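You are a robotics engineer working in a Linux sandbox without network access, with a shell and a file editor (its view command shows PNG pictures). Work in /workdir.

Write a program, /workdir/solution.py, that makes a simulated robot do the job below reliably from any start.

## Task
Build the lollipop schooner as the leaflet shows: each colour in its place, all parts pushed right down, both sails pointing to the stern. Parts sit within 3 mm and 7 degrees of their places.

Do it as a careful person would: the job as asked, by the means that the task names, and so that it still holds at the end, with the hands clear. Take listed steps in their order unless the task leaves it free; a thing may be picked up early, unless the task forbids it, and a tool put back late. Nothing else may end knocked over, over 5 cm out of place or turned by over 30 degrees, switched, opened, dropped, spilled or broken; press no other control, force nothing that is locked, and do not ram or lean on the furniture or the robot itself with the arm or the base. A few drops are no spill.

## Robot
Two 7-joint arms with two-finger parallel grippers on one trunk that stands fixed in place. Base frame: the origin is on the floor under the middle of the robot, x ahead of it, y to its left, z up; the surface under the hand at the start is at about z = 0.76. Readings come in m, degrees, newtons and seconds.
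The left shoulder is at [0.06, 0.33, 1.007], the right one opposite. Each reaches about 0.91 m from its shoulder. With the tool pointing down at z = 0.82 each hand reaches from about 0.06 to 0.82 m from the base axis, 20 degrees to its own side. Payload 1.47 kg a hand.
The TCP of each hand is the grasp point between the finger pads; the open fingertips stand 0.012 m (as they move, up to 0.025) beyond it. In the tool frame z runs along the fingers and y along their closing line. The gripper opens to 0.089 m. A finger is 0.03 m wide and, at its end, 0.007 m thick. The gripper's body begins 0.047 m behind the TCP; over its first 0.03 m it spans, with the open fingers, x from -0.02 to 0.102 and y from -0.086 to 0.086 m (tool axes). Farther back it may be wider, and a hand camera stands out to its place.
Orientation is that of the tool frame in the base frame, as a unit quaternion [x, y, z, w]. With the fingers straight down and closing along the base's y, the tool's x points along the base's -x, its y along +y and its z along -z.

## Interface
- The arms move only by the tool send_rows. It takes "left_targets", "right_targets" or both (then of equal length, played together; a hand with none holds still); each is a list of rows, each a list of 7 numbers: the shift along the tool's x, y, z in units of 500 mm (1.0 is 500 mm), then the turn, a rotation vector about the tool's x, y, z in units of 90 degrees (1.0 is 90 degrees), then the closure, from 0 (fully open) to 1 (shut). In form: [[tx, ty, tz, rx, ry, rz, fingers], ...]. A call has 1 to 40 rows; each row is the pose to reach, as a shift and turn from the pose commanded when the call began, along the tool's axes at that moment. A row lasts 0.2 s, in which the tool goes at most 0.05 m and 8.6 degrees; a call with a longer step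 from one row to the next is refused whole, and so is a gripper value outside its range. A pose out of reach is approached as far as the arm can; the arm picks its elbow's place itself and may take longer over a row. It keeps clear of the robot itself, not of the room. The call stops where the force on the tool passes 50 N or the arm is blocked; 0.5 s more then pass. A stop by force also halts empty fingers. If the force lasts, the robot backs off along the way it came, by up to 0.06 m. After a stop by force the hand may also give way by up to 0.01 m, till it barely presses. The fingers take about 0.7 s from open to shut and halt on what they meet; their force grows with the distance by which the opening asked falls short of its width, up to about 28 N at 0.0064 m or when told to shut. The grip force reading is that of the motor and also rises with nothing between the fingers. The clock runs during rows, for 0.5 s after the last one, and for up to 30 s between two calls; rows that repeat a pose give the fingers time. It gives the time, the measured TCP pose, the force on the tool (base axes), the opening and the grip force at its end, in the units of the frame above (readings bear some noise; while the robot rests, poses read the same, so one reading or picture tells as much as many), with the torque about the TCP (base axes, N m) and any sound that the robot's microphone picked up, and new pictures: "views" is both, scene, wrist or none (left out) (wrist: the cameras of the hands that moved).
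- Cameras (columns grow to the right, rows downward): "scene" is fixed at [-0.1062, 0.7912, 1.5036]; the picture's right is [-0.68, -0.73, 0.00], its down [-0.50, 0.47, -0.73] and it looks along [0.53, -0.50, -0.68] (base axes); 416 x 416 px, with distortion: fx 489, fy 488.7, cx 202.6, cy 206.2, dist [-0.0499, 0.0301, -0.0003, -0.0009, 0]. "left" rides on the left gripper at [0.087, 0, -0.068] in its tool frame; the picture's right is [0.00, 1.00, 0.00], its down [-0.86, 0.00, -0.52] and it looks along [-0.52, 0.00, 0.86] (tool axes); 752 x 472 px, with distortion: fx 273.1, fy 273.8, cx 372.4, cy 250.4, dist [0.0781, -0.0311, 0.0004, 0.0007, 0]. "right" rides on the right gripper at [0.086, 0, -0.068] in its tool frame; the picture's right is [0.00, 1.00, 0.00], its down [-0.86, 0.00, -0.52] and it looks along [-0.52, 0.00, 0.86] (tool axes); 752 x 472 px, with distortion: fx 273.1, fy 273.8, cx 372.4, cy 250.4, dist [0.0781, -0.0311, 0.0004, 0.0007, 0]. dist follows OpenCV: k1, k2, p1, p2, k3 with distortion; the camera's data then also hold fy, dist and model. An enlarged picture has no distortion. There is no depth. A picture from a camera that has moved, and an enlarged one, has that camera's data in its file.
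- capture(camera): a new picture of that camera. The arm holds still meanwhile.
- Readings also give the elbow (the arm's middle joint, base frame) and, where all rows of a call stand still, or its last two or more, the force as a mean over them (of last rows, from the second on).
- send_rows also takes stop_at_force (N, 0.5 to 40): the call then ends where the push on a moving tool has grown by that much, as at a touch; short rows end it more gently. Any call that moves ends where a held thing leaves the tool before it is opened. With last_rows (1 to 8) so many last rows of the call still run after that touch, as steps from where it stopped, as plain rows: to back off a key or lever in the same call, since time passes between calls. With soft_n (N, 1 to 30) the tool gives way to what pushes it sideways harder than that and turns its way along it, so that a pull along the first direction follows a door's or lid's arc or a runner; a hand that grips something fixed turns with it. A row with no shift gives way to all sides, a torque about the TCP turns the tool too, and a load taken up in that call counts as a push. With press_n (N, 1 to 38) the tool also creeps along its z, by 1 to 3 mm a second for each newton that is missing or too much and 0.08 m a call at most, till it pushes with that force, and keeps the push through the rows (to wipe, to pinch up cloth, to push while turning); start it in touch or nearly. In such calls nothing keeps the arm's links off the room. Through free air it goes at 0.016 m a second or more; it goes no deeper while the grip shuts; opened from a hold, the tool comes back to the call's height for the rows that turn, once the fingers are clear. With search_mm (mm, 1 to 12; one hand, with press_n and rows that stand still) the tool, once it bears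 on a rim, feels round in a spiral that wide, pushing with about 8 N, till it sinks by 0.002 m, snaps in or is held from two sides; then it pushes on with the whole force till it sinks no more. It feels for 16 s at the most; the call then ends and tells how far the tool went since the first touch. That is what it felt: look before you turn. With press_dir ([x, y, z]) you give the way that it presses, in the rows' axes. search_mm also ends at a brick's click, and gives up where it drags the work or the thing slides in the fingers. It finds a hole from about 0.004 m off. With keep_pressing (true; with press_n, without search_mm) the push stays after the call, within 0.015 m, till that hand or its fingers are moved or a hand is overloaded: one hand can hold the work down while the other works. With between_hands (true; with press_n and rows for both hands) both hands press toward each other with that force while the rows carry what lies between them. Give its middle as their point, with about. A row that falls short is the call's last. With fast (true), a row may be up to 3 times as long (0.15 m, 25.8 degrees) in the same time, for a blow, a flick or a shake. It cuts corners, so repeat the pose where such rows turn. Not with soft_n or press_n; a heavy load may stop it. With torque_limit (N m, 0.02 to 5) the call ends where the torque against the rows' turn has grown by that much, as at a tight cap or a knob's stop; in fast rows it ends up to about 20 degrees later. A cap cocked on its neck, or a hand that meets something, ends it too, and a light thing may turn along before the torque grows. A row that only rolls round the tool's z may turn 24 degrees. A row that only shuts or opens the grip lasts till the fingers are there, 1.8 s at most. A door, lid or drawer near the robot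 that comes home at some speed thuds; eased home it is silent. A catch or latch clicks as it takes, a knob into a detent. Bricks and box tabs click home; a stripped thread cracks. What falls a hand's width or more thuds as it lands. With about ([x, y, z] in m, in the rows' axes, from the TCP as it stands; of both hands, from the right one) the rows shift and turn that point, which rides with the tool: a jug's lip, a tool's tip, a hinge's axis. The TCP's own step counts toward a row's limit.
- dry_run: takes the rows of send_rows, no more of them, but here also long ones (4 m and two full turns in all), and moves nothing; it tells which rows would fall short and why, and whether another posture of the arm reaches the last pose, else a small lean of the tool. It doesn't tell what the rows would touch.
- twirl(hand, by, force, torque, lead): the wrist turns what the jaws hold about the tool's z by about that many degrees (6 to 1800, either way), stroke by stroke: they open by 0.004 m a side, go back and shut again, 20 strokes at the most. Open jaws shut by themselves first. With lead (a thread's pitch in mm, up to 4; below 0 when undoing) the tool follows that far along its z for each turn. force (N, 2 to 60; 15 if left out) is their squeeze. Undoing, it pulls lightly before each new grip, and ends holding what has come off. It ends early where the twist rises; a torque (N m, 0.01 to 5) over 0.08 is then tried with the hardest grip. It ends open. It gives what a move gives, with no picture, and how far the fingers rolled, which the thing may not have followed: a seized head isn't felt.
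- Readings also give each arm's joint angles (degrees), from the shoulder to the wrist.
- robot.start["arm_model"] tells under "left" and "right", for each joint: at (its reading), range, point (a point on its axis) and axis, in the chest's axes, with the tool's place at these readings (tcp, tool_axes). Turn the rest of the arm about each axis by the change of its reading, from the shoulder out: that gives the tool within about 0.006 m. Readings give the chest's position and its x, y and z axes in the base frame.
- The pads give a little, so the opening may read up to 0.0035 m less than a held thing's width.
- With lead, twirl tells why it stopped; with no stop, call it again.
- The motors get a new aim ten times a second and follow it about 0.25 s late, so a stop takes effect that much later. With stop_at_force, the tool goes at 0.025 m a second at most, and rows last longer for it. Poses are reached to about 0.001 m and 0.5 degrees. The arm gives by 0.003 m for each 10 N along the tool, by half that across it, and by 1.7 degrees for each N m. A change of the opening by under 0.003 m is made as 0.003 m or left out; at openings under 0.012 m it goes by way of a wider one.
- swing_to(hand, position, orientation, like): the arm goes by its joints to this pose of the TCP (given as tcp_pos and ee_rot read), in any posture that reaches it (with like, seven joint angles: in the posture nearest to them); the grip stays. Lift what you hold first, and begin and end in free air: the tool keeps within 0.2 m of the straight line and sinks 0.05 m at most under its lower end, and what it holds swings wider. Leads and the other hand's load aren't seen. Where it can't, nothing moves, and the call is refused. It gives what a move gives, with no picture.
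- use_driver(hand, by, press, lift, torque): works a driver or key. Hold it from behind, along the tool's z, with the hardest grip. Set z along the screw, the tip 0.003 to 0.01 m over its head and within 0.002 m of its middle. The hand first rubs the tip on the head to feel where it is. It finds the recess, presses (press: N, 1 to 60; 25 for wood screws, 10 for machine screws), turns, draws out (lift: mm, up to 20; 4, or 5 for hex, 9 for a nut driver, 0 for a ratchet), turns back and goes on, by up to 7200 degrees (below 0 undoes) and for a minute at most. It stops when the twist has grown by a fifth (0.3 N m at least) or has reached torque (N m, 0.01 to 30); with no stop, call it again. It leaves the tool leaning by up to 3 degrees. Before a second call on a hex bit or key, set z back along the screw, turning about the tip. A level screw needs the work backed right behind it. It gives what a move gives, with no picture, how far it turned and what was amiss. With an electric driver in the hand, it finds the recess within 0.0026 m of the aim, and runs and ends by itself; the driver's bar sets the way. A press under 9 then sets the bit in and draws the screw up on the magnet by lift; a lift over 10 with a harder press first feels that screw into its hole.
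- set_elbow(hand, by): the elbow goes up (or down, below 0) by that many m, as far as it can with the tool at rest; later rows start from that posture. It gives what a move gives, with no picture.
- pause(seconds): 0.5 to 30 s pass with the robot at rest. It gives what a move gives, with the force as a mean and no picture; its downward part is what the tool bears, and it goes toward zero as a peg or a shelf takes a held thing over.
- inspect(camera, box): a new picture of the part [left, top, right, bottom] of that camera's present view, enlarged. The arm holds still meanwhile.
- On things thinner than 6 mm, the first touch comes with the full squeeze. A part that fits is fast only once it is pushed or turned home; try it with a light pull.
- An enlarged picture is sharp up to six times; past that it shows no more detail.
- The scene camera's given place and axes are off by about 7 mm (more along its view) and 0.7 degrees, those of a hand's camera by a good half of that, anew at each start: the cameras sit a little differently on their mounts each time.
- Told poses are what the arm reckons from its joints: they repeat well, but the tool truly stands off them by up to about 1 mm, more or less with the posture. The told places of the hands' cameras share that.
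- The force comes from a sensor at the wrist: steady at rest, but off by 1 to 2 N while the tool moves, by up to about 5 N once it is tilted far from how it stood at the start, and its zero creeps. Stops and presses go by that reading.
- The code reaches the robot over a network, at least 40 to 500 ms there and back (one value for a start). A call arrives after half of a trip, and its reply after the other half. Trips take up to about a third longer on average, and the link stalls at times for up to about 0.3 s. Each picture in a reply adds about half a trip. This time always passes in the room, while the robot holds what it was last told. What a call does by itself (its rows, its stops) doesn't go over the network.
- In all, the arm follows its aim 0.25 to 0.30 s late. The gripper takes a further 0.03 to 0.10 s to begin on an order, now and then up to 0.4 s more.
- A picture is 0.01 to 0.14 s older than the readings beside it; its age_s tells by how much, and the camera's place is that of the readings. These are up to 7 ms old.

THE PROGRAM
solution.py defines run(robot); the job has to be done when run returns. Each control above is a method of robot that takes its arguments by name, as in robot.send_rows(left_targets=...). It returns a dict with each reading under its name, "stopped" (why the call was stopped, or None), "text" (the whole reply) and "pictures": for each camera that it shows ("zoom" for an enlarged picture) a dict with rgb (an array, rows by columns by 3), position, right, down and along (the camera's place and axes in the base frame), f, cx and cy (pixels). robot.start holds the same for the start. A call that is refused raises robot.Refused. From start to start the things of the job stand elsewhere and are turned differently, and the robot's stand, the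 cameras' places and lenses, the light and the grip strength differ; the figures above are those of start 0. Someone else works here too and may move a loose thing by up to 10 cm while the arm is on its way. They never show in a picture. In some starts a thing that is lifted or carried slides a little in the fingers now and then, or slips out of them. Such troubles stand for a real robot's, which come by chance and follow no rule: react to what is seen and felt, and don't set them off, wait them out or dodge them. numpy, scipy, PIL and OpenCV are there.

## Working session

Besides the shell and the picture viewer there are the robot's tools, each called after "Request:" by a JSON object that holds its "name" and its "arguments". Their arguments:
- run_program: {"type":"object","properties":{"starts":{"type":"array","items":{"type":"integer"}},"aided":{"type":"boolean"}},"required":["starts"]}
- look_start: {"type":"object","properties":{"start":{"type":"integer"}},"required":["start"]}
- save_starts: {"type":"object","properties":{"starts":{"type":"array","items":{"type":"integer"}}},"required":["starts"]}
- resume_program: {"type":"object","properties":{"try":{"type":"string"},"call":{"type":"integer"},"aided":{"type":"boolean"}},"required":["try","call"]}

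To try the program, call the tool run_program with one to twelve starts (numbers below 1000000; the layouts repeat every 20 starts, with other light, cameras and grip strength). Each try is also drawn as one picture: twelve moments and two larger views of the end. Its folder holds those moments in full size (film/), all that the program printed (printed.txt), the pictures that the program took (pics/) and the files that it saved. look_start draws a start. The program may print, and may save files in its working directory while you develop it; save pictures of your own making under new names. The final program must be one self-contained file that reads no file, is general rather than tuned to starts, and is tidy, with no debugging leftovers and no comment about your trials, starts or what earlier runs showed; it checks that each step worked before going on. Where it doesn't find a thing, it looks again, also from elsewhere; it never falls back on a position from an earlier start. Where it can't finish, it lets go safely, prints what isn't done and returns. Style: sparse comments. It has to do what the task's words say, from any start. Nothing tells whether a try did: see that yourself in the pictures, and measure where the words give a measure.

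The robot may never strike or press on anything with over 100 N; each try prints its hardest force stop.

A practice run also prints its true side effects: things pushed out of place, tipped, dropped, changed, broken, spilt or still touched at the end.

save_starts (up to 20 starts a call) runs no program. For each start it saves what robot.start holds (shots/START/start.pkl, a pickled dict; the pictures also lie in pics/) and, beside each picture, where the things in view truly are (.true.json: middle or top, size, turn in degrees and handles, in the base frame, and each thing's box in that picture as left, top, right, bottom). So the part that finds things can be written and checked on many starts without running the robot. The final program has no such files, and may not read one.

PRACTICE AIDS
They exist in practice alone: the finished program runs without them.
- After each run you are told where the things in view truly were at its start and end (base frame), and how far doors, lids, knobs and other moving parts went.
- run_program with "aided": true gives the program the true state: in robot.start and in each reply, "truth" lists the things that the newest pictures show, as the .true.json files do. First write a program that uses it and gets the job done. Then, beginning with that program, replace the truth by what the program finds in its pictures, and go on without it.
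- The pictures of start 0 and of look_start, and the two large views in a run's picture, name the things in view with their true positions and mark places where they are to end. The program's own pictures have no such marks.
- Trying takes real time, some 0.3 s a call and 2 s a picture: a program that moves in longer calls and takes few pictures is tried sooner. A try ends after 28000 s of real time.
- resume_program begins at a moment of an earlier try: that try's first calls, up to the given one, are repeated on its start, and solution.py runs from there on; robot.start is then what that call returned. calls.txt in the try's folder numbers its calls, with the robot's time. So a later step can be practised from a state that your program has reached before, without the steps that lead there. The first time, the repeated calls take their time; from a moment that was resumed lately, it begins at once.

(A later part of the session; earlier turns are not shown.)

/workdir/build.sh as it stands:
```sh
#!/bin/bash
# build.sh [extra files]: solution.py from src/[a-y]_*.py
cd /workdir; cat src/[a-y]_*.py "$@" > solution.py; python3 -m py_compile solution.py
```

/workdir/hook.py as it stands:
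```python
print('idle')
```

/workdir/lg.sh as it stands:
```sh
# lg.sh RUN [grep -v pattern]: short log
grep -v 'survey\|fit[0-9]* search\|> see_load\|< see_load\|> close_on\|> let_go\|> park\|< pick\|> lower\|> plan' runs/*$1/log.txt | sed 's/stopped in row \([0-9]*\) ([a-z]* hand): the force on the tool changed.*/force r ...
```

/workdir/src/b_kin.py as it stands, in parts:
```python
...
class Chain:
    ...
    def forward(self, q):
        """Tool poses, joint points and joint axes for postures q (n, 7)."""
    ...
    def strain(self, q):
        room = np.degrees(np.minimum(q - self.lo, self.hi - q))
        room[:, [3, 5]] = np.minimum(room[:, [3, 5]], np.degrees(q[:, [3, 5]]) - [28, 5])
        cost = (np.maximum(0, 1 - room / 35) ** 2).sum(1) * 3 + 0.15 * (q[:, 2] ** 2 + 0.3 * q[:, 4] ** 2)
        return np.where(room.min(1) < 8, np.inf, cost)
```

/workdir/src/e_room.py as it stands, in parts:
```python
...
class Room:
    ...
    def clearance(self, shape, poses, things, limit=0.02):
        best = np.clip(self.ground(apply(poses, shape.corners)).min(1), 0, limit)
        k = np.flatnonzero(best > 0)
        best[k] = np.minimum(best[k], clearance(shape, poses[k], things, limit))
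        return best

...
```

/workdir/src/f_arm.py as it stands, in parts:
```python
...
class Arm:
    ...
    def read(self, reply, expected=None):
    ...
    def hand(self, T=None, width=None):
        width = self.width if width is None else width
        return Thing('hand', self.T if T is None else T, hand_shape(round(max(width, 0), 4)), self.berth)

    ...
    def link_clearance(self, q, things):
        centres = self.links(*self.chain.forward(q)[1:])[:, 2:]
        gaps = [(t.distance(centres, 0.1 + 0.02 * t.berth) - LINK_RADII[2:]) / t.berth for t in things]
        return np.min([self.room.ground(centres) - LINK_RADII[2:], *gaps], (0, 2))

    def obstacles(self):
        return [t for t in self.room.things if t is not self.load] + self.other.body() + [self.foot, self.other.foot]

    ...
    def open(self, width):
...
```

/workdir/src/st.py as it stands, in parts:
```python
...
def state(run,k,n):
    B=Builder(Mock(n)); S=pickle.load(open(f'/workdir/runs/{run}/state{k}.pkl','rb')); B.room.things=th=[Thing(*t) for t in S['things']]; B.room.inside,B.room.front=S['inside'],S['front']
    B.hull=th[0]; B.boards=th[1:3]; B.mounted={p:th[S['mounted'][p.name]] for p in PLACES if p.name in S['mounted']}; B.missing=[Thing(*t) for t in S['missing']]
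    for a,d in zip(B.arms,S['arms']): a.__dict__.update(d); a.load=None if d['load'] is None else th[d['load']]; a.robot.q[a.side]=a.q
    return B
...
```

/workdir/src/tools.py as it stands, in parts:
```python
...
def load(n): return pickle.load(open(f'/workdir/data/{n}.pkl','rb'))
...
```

View /workdir/v/a.jpg

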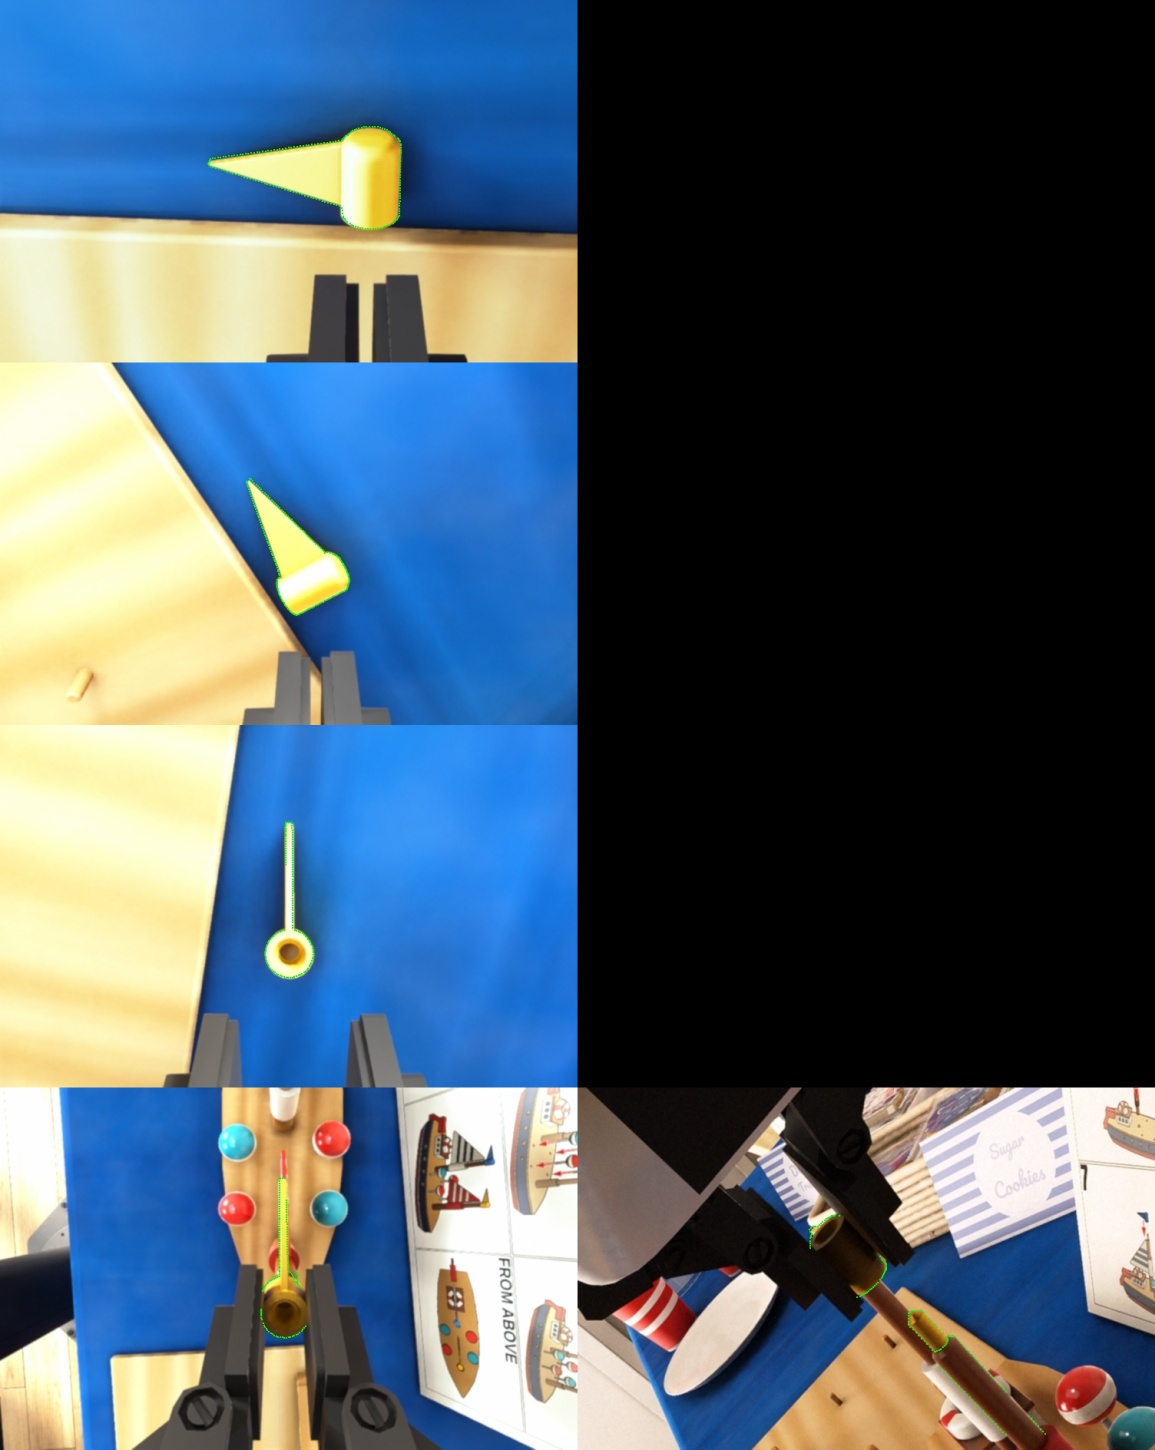

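```bash
cd /workdir; cat src/h_search.py
```

```text
# ---------------------------------------------------------------- finding parts

KEY_COLOURS = {'rudder': RED, 'cabin': BROWN, 'lifebuoy': RED, 'mast': BROWN, 'red lollipop': RED, 'teal lollipop': TEAL,
               'white sail': WHITE, 'red sail': RED, 'blue pennant': BLUE, 'yellow pennant': YELLOW}
MATCH = 2.8
WAYS = np.array([level(137.5 * k, np.degrees(np.arcsin(k / 75 - 0.993))) for k in range(150)])


class Evidence:
    """What a view says for or against each colour, over and above the things known so far."""

    def __init__(self, view, room, things, corners):
        self.view = view
        uv, depth = view.project(corners)
        low, high = np.clip([uv.min(0), uv.max(0)], [[0, 0], [8, 8]], [view.size - 9, view.size - 1])
        step = max(1.0, 0.5 * MM * view.f[0] / max(depth.mean(), 0.05))
        self.shape = ((high - low)[::-1] / step / 2).astype(int).clip(2) * 2
        self.per_mm = view.f[0] * MM / max(depth.mean(), 0.05) / step
        uv = low + step * np.indices(self.shape)[::-1].transpose(1, 2, 0)
        self.K = np.vstack([np.column_stack([np.diag(view.f), view.centre - low]) / step + 0.5 * np.outer([1, 1], Z), Z])
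        rgb = sample(cv2.GaussianBlur(view.rgb, (0, 0), 0.4 * step), uv)
        self.chance, self.glare = COLOURS[view.cells(rgb)], rgb.min(2) > 215
        self.rays = view.rays(uv[::2, ::2] + step / 2)
        self.far = (room.table - view.eye[2]) / np.minimum(self.rays[:, 2], -1e-3)
        spot = view.eye + self.rays * self.far[:, None]
        self.colour = np.where((room.depth(spot) > -0.004) | (spot[:, 0] < room.front), ANY, CLOTH)
        self.add(list(things) + view.hands)

    def add(self, things):
        def spread_out(values):
            return values.reshape(self.shape // 2).repeat(2, 0).repeat(2, 1)

        for thing in things:
            thing.cast(self.view.eye, self.rays, self.far, self.colour)
        self.depth = spread_out(self.far * (self.rays @ self.view.T[:3, 2])).astype(np.float32)
        colour = spread_out(self.colour)
        self.expected = np.where(colour == ANY, 0.4, np.take_along_axis(self.chance, colour[..., None], 2)[..., 0])

    def maps(self, colours, blur, size):
        """Evidence for each colour; patches wider than `size` don't count."""
        maps, window = [], np.ones((int(size / MM * self.per_mm) | 1,) * 2, np.uint8)
        for colour in colours:
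            chance = np.ascontiguousarray(self.chance[..., colour])
            wide = cv2.morphologyEx(cv2.blur(cv2.dilate(chance, None), (5, 5)), cv2.MORPH_OPEN, window)
            ratio = (0.03 + 0.95 * chance) / (0.06 + 0.95 * np.maximum(self.expected, wide))
            maps.append(cv2.GaussianBlur(np.log(np.maximum(ratio, 0.7 * self.glare)), (0, 0), blur * self.per_mm))
        return np.array(maps, np.float32)

    def read(self, maps, layers, poses, points):
        """The maps' values at the points under each pose, and whether they are seen."""
        M = (self.K @ (inv(self.view.T) @ poses)[:, :3]).astype(np.float32)
        x, y, z = (M[:, :, :3] @ points.T.astype(np.float32) + M[:, :, 3:]).transpose(1, 0, 2)
        z = np.maximum(z, 0.01)
        x, y = x / z, y / z
        seen = (x >= 0) & (y >= 0) & (x < self.shape[1]) & (y < self.shape[0])
        pixel = (y.astype(np.int32) * self.shape[1] + x.astype(np.int32)) * seen
        seen &= z < self.depth.ravel()[pixel] + 2 * MM
        return maps.ravel()[pixel + layers * self.depth.size] * seen, seen


@functools.cache
class Model:
    """What the search needs to know of a kind of part: spots on its surface, and how it tends to lie."""

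    def __init__(self, kind):
        self.shape = shape = SHAPES[kind]
        skin = RNG.permutation(shape.skin[shape.skin[:, 6] != ANY])
        self.area, skin = len(skin) * (shape.grain / MM) ** 2, skin[:400]
        gaps, order = np.ones(len(skin)), []
        for _ in skin:
            order.append(gaps.argmax())
            gaps = np.minimum(gaps, norm((skin - skin[order[-1]])[:, :6] * np.repeat([1, 2 * MM], 3), axis=1))
        self.skin = skin = skin[order]
        self.bare = np.empty((len(WAYS), len(skin)), np.float32)
        for k, way in enumerate(WAYS):
            far = norm(skin[:, :3] - way, axis=1) - 1.5 * MM
            self.bare[k] = ~shape.cast(way, unit(skin[:, :3] - way), far, np.zeros(len(skin), int))
        self.centre = np.average([p.middle for p in shape.pieces], 0, [p.hull.volume for p in shape.pieces])
        planes = ConvexHull(shape.corners - self.centre).equations
        anyhow = Rotation.random(1000, 1)
        downs = anyhow.apply(Z)
        for _ in range(30):
            downs = planes[(downs @ planes[:, :3].T / planes[:, 3]).argmin(1), :3]
        self.rests = downs.copy()
        downs[::3] = -Z
        self.downs = np.unique(downs[:45].round(2), axis=0)
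        resting = Rotation.from_matrix([aligning(down, -Z)[:3, :3] for down in downs])
        resting = Rotation.from_rotvec(RNG.uniform(0, 2 * np.pi, (1000, 1)) * Z) * resting
        leaning = Rotation.from_rotvec(RNG.normal(0, 0.25, (1000, 3))) * resting
        self.turns = Rotation.concatenate([resting, resting, leaning, anyhow[:500]]).as_matrix()
        self.rim = shape.corners[np.unique((shape.corners @ WAYS[::2].T).argmax(0))]


class Search:
    """Looks for parts round a place, by trying poses against the colours in several views."""

    def __init__(self, room, views, centre, radius, known, aloft=False):
        self.room, self.views, self.known, self.rejected = room, views, list(known), []
        self.low = np.r_[centre[:2] - radius, centre[2] - radius if aloft else room.table]
        self.high = np.r_[centre[:2] + radius, centre[2] + radius if aloft else room.table + 0.12]
        corners = np.array(box(*zip(self.low - [0.04, 0.04, 0], self.high + [0.04, 0.04, 0.1])))
        self.evidence = [Evidence(view, room, known, corners) for view in views]
        self.base = None if aloft else Relief(room, known, centre, radius + 0.1)

    def scorer(self, kind, blur, count):
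        """A function that gives, for poses, the evidence (summed over square millimetres) and the area seen."""
        model = Model(kind)
        skin = model.skin[:count]
        colours, layers = np.unique(skin[:, 6].astype(int), return_inverse=True)
        maps = [e.maps(colours, blur, 1.3 * model.shape.radius) + 0.3 * blur for e in self.evidence]

        def score(poses):
            total, visible = np.zeros(len(poses)), np.zeros(len(poses))
            for e, m in zip(self.evidence, maps):
                way = np.einsum('nij,ni->nj', poses[:, :3, :3], unit(e.view.eye - apply(poses, [model.centre])[:, 0]))
                facing = np.maximum(way @ skin[:, 3:6].T, 0).astype(np.float32) * model.bare[(way @ WAYS.T).argmax(1), :count]
                values, seen = e.read(m, layers, poses, skin[:, :3])
                total += (facing * values).sum(1)
                visible += (facing * seen).sum(1)
            return total * model.area / len(skin), visible * model.area / len(skin)

        return score

    def strangeness(self, kind, poses):
        """A penalty for poses that are sunk, afloat, unsteady or out of place."""
        if self.base is None:
            return np.zeros(len(poses))
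        model = Model(kind)
        over = self.base.height_over(apply(poses, model.rim)).min(1) / MM
        off = np.maximum(self.room.depth(poses[:, :3, 3]), self.room.front - poses[:, 0, 3])
        steady = (-poses[:, 2, :3] @ model.downs.T).max(1)
        return model.area * len(self.views) * (
            np.clip(-over - 2, 0, 10) / 8 + np.clip(over - 3, 0, 20) / 100 + np.clip(off / 0.05 - 0.4, 0, 1)
            + np.minimum(0.1 * np.sqrt(np.abs(1 - steady)), 0.04) + 0.02 * (poses[:, 2, 2] < 0.9))

    def guesses(self, kind, count):
        model, colour = Model(kind), KEY_COLOURS[kind]
        cell = 0.006 if self.high[0] - self.low[0] > 0.25 else 0.004
        voxels = np.mgrid[tuple(slice(a + 0.004, b, cell) for a, b in zip(self.low, self.high))].reshape(3, -1).T
        heat = sum(e.read(e.maps([colour], 1.5, 1.3 * model.shape.radius), 0, np.eye(4)[None], voxels)[0][0] for e in self.evidence)
        for thing in (t for t in self.rejected if t.kind == kind and t.support < 0.45):
            heat[norm(voxels - thing.middle, axis=1) < 0.06] = 0
        odds = np.maximum(heat - 0.4 * max(heat.max(), 0), 0).astype(float) ** 3 + 1e-12
        spots = voxels[RNG.choice(len(voxels), count, p=odds / odds.sum())]
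        anchors = RNG.choice(model.skin[model.skin[:, 6] == colour], count)
        poses = np.tile(np.eye(4), (count, 1, 1))
        poses[:, :3, :3] = RNG.choice(model.turns, count)
        poses[:, :3, 3] = spots - np.einsum('nij,nj->ni', poses[:, :3, :3], anchors[:, :3] - 2 * MM * anchors[:, 3:6])
        poses[:, 2, 3] -= self.base.height_over(apply(poses, model.rim)).min(1) * (RNG.random(count) < 0.8)
        seats = [t.T @ pose(np.array(p) * MM) @ turn(Z, a) for t in self.known for name, p in SEATS.get(t.kind, [])
                 if name in kind for a in range(0, 360, 10)]
        return np.concatenate([poses, np.reshape(seats, (-1, 4, 4))])

    def best(self, kind, poses):
        """Improves the most promising poses step by step; gives the one that fits best as a thing."""
        model = Model(kind)
        centre, radius = model.centre, model.shape.radius
        probes = centre + radius * np.eye(4, 3)[2 * model.shape.round:]
        for blur, count, stages in ((2, 60, [(160, 3), (90, 2.2)]), (1, 150, [(50, 1.8), (30, 1.3), (16, 1)]),
                                    (0.5, 400, [(10, 0.7), (8, 0.4), (6, 0)])):
            score = self.scorer(kind, blur, count)
            for keep, size in stages:
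                total = score(poses)[0] - self.strangeness(kind, poses)
                order = np.argsort(-total)[:40 * keep]
                marks, chosen, free = apply(poses[order], probes), [], np.ones(len(order), bool)
                while free.any() and len(chosen) < keep:
                    chosen.append(free.argmax())
                    free &= norm(marks - marks[chosen[-1]], axis=2).max(1) > (0.09 - 0.02 * size) * radius ** 0.5
                tries = 30 if size else 1
                poses, total = poses[order[chosen]].repeat(tries, 0), total[order[chosen]]
                steps = RNG.normal(size=(len(poses), 6)) * size * MM * RNG.uniform(0.3, 1.3, (len(poses), 1))
                steps[::tries] = steps[1::2, 2:5] = 0
                arms = poses[:, :3, :3] @ centre
                poses[:, :3, :3] = Rotation.from_rotvec(steps[:, 3:] / (0.4 * radius)).as_matrix() @ poses[:, :3, :3]
                poses[:, :3, 3] += steps[:, :3] + arms - poses[:, :3, :3] @ centre
        things = [Thing(kind, T) for T in poses[total >= total[0] - 0.3 * abs(total[0])]]
        for thing in things:
            fit({thing: spread(2, 8)}, self.views, self.known, (3, 2, 1.5), steady=True)
        poses = np.array([thing.T for thing in things])
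        for thing, total, visible, penalty in zip(things, *score(poses), self.strangeness(kind, poses)):
            thing.quality = (total - 0.2 * visible) / MATCH / max(visible, 0.3 * model.area)
            thing.score = max(total - 0.2 * visible - penalty, 0.1 * total) * thing.support ** 3
        return max(things, key=lambda t: t.score)

    def find(self, kinds, hints=()):
        """As many of the listed parts as the views show."""
        missing, found = list(kinds), []
        while missing:
            options = []
            for kind in sorted(set(missing)):
                former = [t.T for t in hints if t.kind == kind]
                options.append(self.best(kind, np.concatenate([self.guesses(kind, 8000), np.reshape(former, (-1, 4, 4))])))
            options.sort(key=lambda t: -t.score)
            hints, taken = list(hints) + [t for t in options if t.support > 0.45], []
            for thing in options:
                if thing.quality < 0.15 or thing.support < 0.5 or thing.quality + thing.support < 0.85:
                    self.rejected.append(thing)
                    if sum(t.kind == thing.kind for t in self.rejected) > 3 and not taken:
                        missing = [kind for kind in missing if kind != thing.kind]
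                elif all(clearance(thing.shape, thing.T[None], [t])[0] > 0.006 for t in taken):
                    taken.append(thing)
                    missing.remove(thing.kind)
            for e in self.evidence:
                e.add(taken)
            found += taken
            self.known += taken
        return found
```

```bash
cd /workdir; bash lg.sh 023_start26 | grep -v '< insert\|> insert\|> verify\|> pick\|< plan' | cut -c1-135 | head -70; cat src/st.py; cat src/why.py
```

```text
 38 66 > mount cabin cabin right cost 0.4 w42 tilts [16, 15] at[ 1.4 0. 34.2]
 39 95 < park True 
 43 102 fit5 look_again cabin sup 0.76/187 moved[-1.4 -1.7 0.5] 1.5deg err[-1.1 -1.8 1.6] tilt 1/0
 45 107 < close_on True width 42.0
 53 121 fit6 see_load cabin sup 0.78/304 moved[ 0.8 1.7 -0.2] 0.5deg err[1.5 0.6 1.1] tilt 1/1
 53 121 fit6 see_load hull sup 0.83/338 moved[0.6 1.2 0.9] 0.3deg err[1.4 0.6 1.4] tilt 0/0
 56 125 fit7 see_load cabin sup 0.80/301 moved[-0.1 -0. 0.1] 0.0deg err[1.3 1.2 1.7] tilt 0/1
 56 125 fit7 see_load hull sup 0.83/345 moved[ 0.1 -0.2 0.9] 0.1deg err[1.5 0.4 1.4] tilt 0/0
 57 129 STOP send_rows force row 7
 57 129 < lower True left [0.1 0.3 0.4] F[ 0.7 0.6 -0.1] w42.0
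 61 132 fit8 verify cabin sup 0.85/450 moved[0.3 0.1 0. ] 0.6deg err[1.5 0.4 1.6] tilt 0/0
 61 132 fit8 verify hull sup 0.83/433 moved[-0.1 0.2 0.6] 0.2deg err[1.5 0.6 1.1] tilt 0/0
 61 132 < verify None high 0.5 aside 0.3 twist 0.2 lean 0.5
 61 132 > free rudder
 62 140 < park True 
 69 153 fit9 look_again rudder sup 0.74/211 moved[-0.4 0.8 -0.1] 7.6deg err[-0.4 0.8 1.7] tilt 81/84
 71 158 < close_on True width 38.3
 72 161 > set_down right
 78 175 STOP send_rows force row 13
 80 178 > locate rudder
 80 178 > look_over [ 452.4 -268.4 785. ] 0.125 0
 90 196 fit10 look_over lollipop board sup 0.77/1040 moved[-0.1 -1. 0.9] 0.1deg err[-0.1 -1.2 1.6] tilt 0/0
 90 196 fit11 look_over red lollipop sup 0.74/481 moved[-0.1 -1. -0.1] 0.9deg err[-0.2 -2.3 1.2] tilt 89/90
 90 196 fit12 look_over lifebuoy sup 0.65/477 moved[ 0.1 -1.1 1. ] 1.2deg err[ 0.6 -1.4 2.1] tilt 1/0
 90 196 fit13 look_over teal lollipop sup 0.73/527 moved[-0.2 -1.1 -0.1] 1.0deg err[-0.2 -2.2 1.1] tilt 89/90
 90 196 fit14 look_over red lollipop sup 0.72/349 moved[-0.5 0.7 0.9] 2.7deg err[-1.2 0.8 0.3] tilt 3/3
 90 196 fit15 look_over teal lollipop sup 0.75/215 moved[ 0.2 -0.4 0.3] 1.6deg err[ 0.2 -1.6 1.2] tilt 89/90
 90 196 > mount rudder rudder right cost 2.2 w24 tilts [7] at[-29. 22.7 -36. ]
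 90 196 < park True 
 96 212 fit17 look_again rudder sup 0.69/214 moved[-1.5 1.8 -0.2] 0.3deg err[-0.7 0.6 1. ] tilt 83/84
 98 218 < close_on True width 24.1
 99 221 > pass_on right rudder
 111 241 fit18 see_load rudder sup 0.68/357 moved[ 0.8 0.4 -1.3] 2.9deg err[ 1.3 -1.2 -1.2] tilt 18/17
 113 247 < close_on True width 13.9
 115 250 < pass_on left 
 115 250 < park False 
 115 250 < park False cpu 11
 115 250 < park False 
 115 250 < park False 
 115 250 < park False cpu 10
 115 250 < park False 
 115 250 TROUBLE no clear way for the left arm
 115 250 > recover 
 117 284 > set_down left
 118 319 STOP send_rows force row 20
 120 322 < set_down None cpu 77
 120 322 < recover None cpu 77
 120 322 > locate rudder
 120 322 > look_over [392.1 110.3 785. ] 0.125 0
 120 322 < park False 
 121 331 < park False 
 122 363 < look_over None cpu 63
 122 363 > look_over [392.1 110.3 785. ] 0.17 40
 122 363 < park False 
 122 363 < park False 
 122 363 < look_over None cpu 63
 122 363 > look_over [462. 30. 785.] 0.18 20
 122 363 < park False 
 122 363 < park False 
 122 363 < look_over None cpu 68
 122 363 > look_over [462. 270. 785.] 0.18 20
 122 363 < park False 
 122 363 < look_over None cpu 50
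 122 363 > look_over [ 462. -210. 785.] 0.18 20
 122 363 < park False 
 122 363 < look_over None cpu 51
 122 363 > look_over [462. 510. 785.] 0.18 20
 122 363 < park False 
 122 363 < look_over None cpu 36
 122 363 > look_over [ 462. -450. 785.] 0.18 20
exec(open('/workdir/src/plan0.py').read().split("if __name__=='__main__':\n  for n")[0])
def state(run,k,n):
    B=Builder(Mock(n)); S=pickle.load(open(f'/workdir/runs/{run}/state{k}.pkl','rb')); B.room.things=th=[Thing(*t) for t in S['things']]; B.room.inside,B.room.front=S['inside'],S['front']
    B.hull=th[0]; B.boards=th[1:3]; B.mounted={p:th[S['mounted'][p.name]] for p in PLACES if p.name in S['mounted']}; B.missing=[Thing(*t) for t in S['missing']]
    for a,d in zip(B.arms,S['arms']): a.__dict__.update(d); a.load=None if d['load'] is None else th[d['load']]; a.robot.q[a.side]=a.q
    return B
np.set_printoptions(precision=1,suppress=True,linewidth=200)
from PIL import Image
def views_at(run,B,t0,t1):
    d=f'/workdir/runs/{run}'; ts=[float(l.split()[1]) for l in open(d+'/calls.txt') if 'inspect' in l or 'capture' in l]
    fs=sorted((f for f in glob.glob(d+'/pics/*.png') if '/000_' not in f),key=lambda f:int(f.split('/')[-1].split('_')[0])); out=[]
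    for t,f in zip(ts,fs):
        if t0<=t<=t1:
            p=json.load(open(f[:-3]+'json')); p['rgb']=np.array(Image.open(f).convert('RGB')); out.append((t,f,p))
    return out
def view(B,p,side):
    a=B.arms[side]; T=camera_pose(p)@inv(a.told_mount); return View(p,T@a.mount,[Thing('hand',T,hand_shape(0.014))],a)
exec(open('/workdir/src/dry.py').read().split("if __name__=='__main__':\n  for n")[0])
def ld(f):
    n,th,arms=pickle.load(open(f,'rb')); B=scene(n); B.room.things=[Thing(*t) for t in th]; B.hull=B.room.things[0]; B.boards=B.room.things[1:3]; B.arms[0].robot.B=B
    for a,(q,T,w,g,p,l) in zip(B.arms,arms): a.q,a.T,a.width,a.grip,a.pinch=q,T,w,g,p; a.load=B.room.things[l] if l else None; a.robot.q[a.side]=q; a.closure=1-w/SPAN
    for p in PLACES:
        for t in B.loose():
            if t.kind==p.kind and B.sits(p,t): B.mounted[p]=t
    return B
for f in sys.argv[1:]:
    B=ld(f); a=[a for a in B.arms if a.load][0]; part=a.load; place=[p for p in PLACES if p.kind==part.kind and p not in B.mounted][0]
    site=B.place_site(place,part,[a],pinch_of(a),MM); q=site.handy(a); th=a.obstacles()
    print(f,place.name,a.side,'q0',np.degrees(a.q).round(),'q1',np.degrees(q).round(),'other',a.other.T[:3,3]*1e3)
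    for qq in (a.q,q):
        T=a.chain.forward(qq)[0]; print('  tcp',T[0,:3,3]*1e3,'z',T[0,:3,2],'hand',B.room.clearance(a.hand().shape,T,th)*1e3,'load',B.room.clearance(part.shape,T@a.grip,th)*1e3,'links',a.link_clearance([qq],th)*1e3,a.link_clearance([qq],a.other.body())*1e3,'front',B.room.front)
    print('  line',(a.clearance(np.linspace(a.q,q,25),th)*1e3).round())
    for k in range(3): t0=time.time(); print('  route',len(a.route(q)),round(time.time()-t0,1))
```

```bash
cd /workdir; rm -f hook.py; ./build.sh; export OMP_NUM_THREADS=1 OPENBLAS_NUM_THREADS=1; ls runs/023_start26/*.pkl; cat > /tmp/a.py <<'E'
exec(open('/workdir/src/st.py').read())
B=state('023_start26',115,26)
for a in B.arms:
    th=a.obstacles(); T=a.chain.forward(a.q)[0]
    print(a.side,np.degrees(a.q).round(),'tcp',T[0,:3,3]*1e3,'z',T[0,:3,2]*10,'x',T[0,:3,0]*10,'strain',a.chain.strain(a.q[None]),'w',a.width*1e3)
    for t in th:
        h=clearance(a.hand().shape,T,[t])[0]; l=a.link_clearance([a.q],[t])[0]; p=clearance(a.load.shape,T@a.grip,[t])[0] if a.load else 1
        if min(h,l,p)<0.018: print('   ',t.kind,t.T[:3,3]*1e3,'hand %.1f links %.1f load %.1f'%(h*1e3,l*1e3,p*1e3))
    print('  room',B.room.clearance(a.hand().shape,T,[])*1e3)
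E
python3 /tmp/a.py; cat src/b_kin.py src/e_room.py
```

```text
runs/023_start26/state115.pkl
runs/023_start26/state122.pkl
runs/023_start26/state61.pkl
left [   1.  -29.   31.  146.   23.   48. -124.] tcp [376.8 111.4 952.3] z [ 1.7 -1.5 -9.7] x [-7.8 -6.3 -0.4] strain [0.1] w 13.899999999999999
    arm [536.6 -69.8 924.6] hand 20.0 links 13.7 load 20.0
    hand [447.7  49.  896.4] hand 16.0 links -8.9 load 16.2
  room [20.]
right [  22.   40.   -5.   98.   71.   96. -129.] tcp [448.1  48.  897.2] z [-5.9  7.9 -1.8] x [0.6 2.7 9.6] strain [0.1] w 33.9
    arm [ 522.4   71.9 1015.8] hand 0.0 links 14.0 load 1000.0
    arm [ 457.6   95.9 1056.1] hand 7.9 links 23.1 load 1000.0
    hand [376.4 111.  952.1] hand 16.2 links 23.1 load 1000.0
  room [20.]


# ---------------------------------------------------------------- arm kinematics

def spins(axis, a):
    """Rotation matrices about the y (1) or z (2) axis."""
    R = np.zeros(a.shape + (3, 3))
    i, j = (axis + 1) % 3, (axis + 2) % 3
    R[..., axis, axis] = 1
    R[..., i, i] = R[..., j, j] = np.cos(a)
    R[..., j, i] = np.sin(a)
    R[..., i, j] = -R[..., j, i]
    return R


def wrap(a):
    return (a + np.pi) % (2 * np.pi) - np.pi


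class Chain:
    """A seven-joint arm whose axes alternate between z and y when all joints are at zero."""

    def __init__(self, model, chest):
        self.at = np.radians(model['at'])
        self.lo, self.hi = np.radians(model['range']).T
        self.points = apply(chest, model['point'])
        self.axes = unit(np.array(model['axis']) @ chest[:3, :3].T)
        self.tool = chest @ pose(model['tcp'], Rotation.from_matrix(np.array(model['tool_axes']).T).as_matrix())
        self.skews = [np.cross(np.eye(3), a) for a in self.axes]
        T, points, axes = (a[0] for a in self.forward(np.zeros(7)))
        self.signs = np.sign(axes.sum(1))
        self.shoulder, self.rest = points[1], T[:3, :3]
        self.upper, self.lower, self.hand = points[3] - points[1], points[5] - points[3], T[:3, 3] - points[5]

    def forward(self, q):
        """Tool poses, joint points and joint axes for postures q (n, 7)."""
        q = np.atleast_2d(q) - self.at
        R, t = np.broadcast_to(np.eye(3), (len(q), 3, 3)), np.zeros((len(q), 3))
        points, axes = np.empty((len(q), 7, 3)), np.empty((len(q), 7, 3))
        for i, K in enumerate(self.skews):
            points[:, i], axes[:, i] = R @ self.points[i] + t, R @ self.axes[i]
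            R = R @ (np.eye(3) + np.sin(q[:, i, None, None]) * K + (1 - np.cos(q[:, i, None, None])) * (K @ K))
            t = points[:, i] - R @ self.points[i]
        T = np.zeros((len(q), 4, 4))
        T[:, :3, :3], T[:, :3, 3], T[:, 3, 3] = R @ self.tool[:3, :3], R @ self.tool[:3, 3] + t, 1
        return T, points, axes

    def track(self, targets, q, steps=12):
        """Postures near q that reach the targets, and whether they do."""
        q = np.array(q, float)
        for k in range(steps + 1):
            T, points, axes = self.forward(q)
            D = targets[:, :3, :3] @ T[:, :3, :3].transpose(0, 2, 1)
            e = np.hstack([targets[:, :3, 3] - T[:, :3, 3], 0.3 * Rotation.from_matrix(D).as_rotvec()])
            size = norm(e, axis=1)
            if k == steps or size.max() < 1e-4:
                return q, size < 1e-3
            J = np.concatenate([np.cross(axes, T[:, None, :3, 3] - points), 0.3 * axes], 2)
            e *= np.minimum(1, 0.15 / np.maximum(size, 1e-9))[:, None]
            A = J.transpose(0, 2, 1) @ J + 2e-4 * np.eye(6)
            q = np.clip(q + (J @ np.linalg.solve(A, e[..., None]))[..., 0], self.lo, self.hi)

    def postures(self, T, step=5):
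        """The postures that reach T, sampled over the last joint, with their strain, easiest first."""
        q7 = np.radians(np.arange(-170, 170.1, step))
        R6 = T[:3, :3] @ self.rest.T @ spins(2, -q7)
        w = T[:3, 3] - R6 @ self.hand - self.shoulder
        a, b = norm(self.upper), norm(self.lower)
        bend = ((w * w).sum(1) - a * a - b * b) / (2 * a * b)
        ok = np.abs(bend) < 1
        q7, R6, w, bend = q7[ok], R6[ok], w[ok], np.arccos(bend[ok])
        q4 = bend + np.arctan2(self.upper[0], self.upper[2]) - np.arctan2(self.lower[0], self.lower[2])
        R4, n = spins(1, q4), unit(w)
        v = self.upper + R4 @ self.lower
        base = spins(2, np.arctan2(n[:, 1], n[:, 0])) @ spins(1, np.arccos(n[:, 2]) - np.arctan2(v[:, 0], v[:, 2]))
        a5, a6 = (base @ R4)[:, :, 2], R6[:, :, 1]
        C = (a5 * n).sum(1) * (a6 * n).sum(1)
        A, B = (a5 * a6).sum(1) - C, (np.cross(n, a5) * a6).sum(1)
        c = -C / np.maximum(np.hypot(A, B), 1e-9)
        k = np.tile(np.flatnonzero(np.abs(c) < 1), 2)
        if not len(k):
            return np.zeros((0, 7)), np.zeros(0)
        swivel = wrap(np.arctan2(B, A)[k] + np.repeat([1, -1], len(k) // 2) * np.arccos(c[k]))
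        R3 = Rotation.from_rotvec(n[k] * swivel[:, None]).as_matrix() @ base[k]
        W = (R3 @ R4[k]).transpose(0, 2, 1) @ R6[k]
        q = np.column_stack([np.arctan2(R3[:, 1, 2], R3[:, 0, 2]), np.arccos(np.clip(R3[:, 2, 2], -1, 1)),
                             np.arctan2(R3[:, 2, 1], -R3[:, 2, 0]), q4[k], np.arctan2(-W[:, 0, 1], W[:, 1, 1]),
                             np.arctan2(-W[:, 2, 0], W[:, 2, 2]), q7[k]])
        other = np.column_stack([wrap(q[:, 0] + np.pi), -q[:, 1], wrap(q[:, 2] + np.pi), q[:, 3:]])
        q, swivel = np.vstack([q, other]) * self.signs, np.tile(swivel, 2)
        strain = self.strain(q) + (swivel / 0.9) ** 2
        order = np.argsort(strain)
        order = order[strain[order] < 8]
        return q[order], strain[order]

    def strain(self, q):
        room = np.degrees(np.minimum(q - self.lo, self.hi - q))
        room[:, [3, 5]] = np.minimum(room[:, [3, 5]], np.degrees(q[:, [3, 5]]) - [28, 5])
        cost = (np.maximum(0, 1 - room / 35) ** 2).sum(1) * 3 + 0.15 * (q[:, 2] ** 2 + 0.3 * q[:, 4] ** 2)
        return np.where(room.min(1) < 8, np.inf, cost)


# ---------------------------------------------------------------- the room

CELL, CORNER, GRID = 0.004, np.array([0.1, -0.75]), np.array([225, 450])


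class Room:
    """The table, the things of the job and the clutter around them."""

    def __init__(self):
        self.table, self.front = 0.76, 0.0
        self.things = []
        self.inside = np.full(GRID, 0.15)

    def depth(self, points):
        """How far inside the clutter's outline the points lie."""
        cell = np.clip(((points[..., :2] - CORNER) / CELL).astype(int), 0, GRID - 1)
        return self.inside[cell[..., 0], cell[..., 1]]

    def ground(self, points):
        """Distance from the table and from the clutter, which is taken to rise steeply from where it begins."""
        inside, height = self.depth(points), points[..., 2] - self.table
        top = 0.28 + 4 * np.maximum(inside - 0.15, 0)
        return np.minimum(height, np.maximum((height - 0.02 - 2.5 * inside) / 2.7, height - top))

    def clearance(self, shape, poses, things, limit=0.02):
        best = np.clip(self.ground(apply(poses, shape.corners)).min(1), 0, limit)
        k = np.flatnonzero(best > 0)
        best[k] = np.minimum(best[k], clearance(shape, poses[k], things, limit))
        return best

    def find(self, kind):
        return [t for t in self.things if t.kind == kind]


class Relief:
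    """The height of the hull and the boards round a place, with their holes and without their pins."""

    def __init__(self, room, things, centre, radius):
        self.corner, self.count = centre[:2] - radius, int(radius / MM)
        eye, z = np.r_[centre[:2], 8.0], np.full((self.count,) * 2, room.table)
        rays = unit(np.dstack([self.corner + 2 * MM * (np.indices(z.shape).transpose(1, 2, 0) + 0.5), z]) - eye).reshape(-1, 3)
        far, colour = (room.table - eye[2]) / rays[:, 2], np.zeros(len(rays), int)
        for thing in (t for t in things if t.kind in SEATS):
            thing.cast(eye, rays, far, colour)
        top = cv2.morphologyEx((eye[2] + far * rays[:, 2]).reshape(z.shape), cv2.MORPH_OPEN, np.ones((7, 7)))
        holes = cv2.dilate((colour == DARK).reshape(z.shape).astype(np.uint8), np.ones((3, 3)))
        self.top = np.maximum(cv2.erode(top, np.ones((2, 2))) - 0.025 * holes, room.table)

    def height_over(self, points):
        cell = np.clip(((points[..., :2] - self.corner) / (2 * MM)).astype(int), 0, self.count - 1)
        return points[..., 2] - self.top[cell[..., 0], cell[..., 1]]
```

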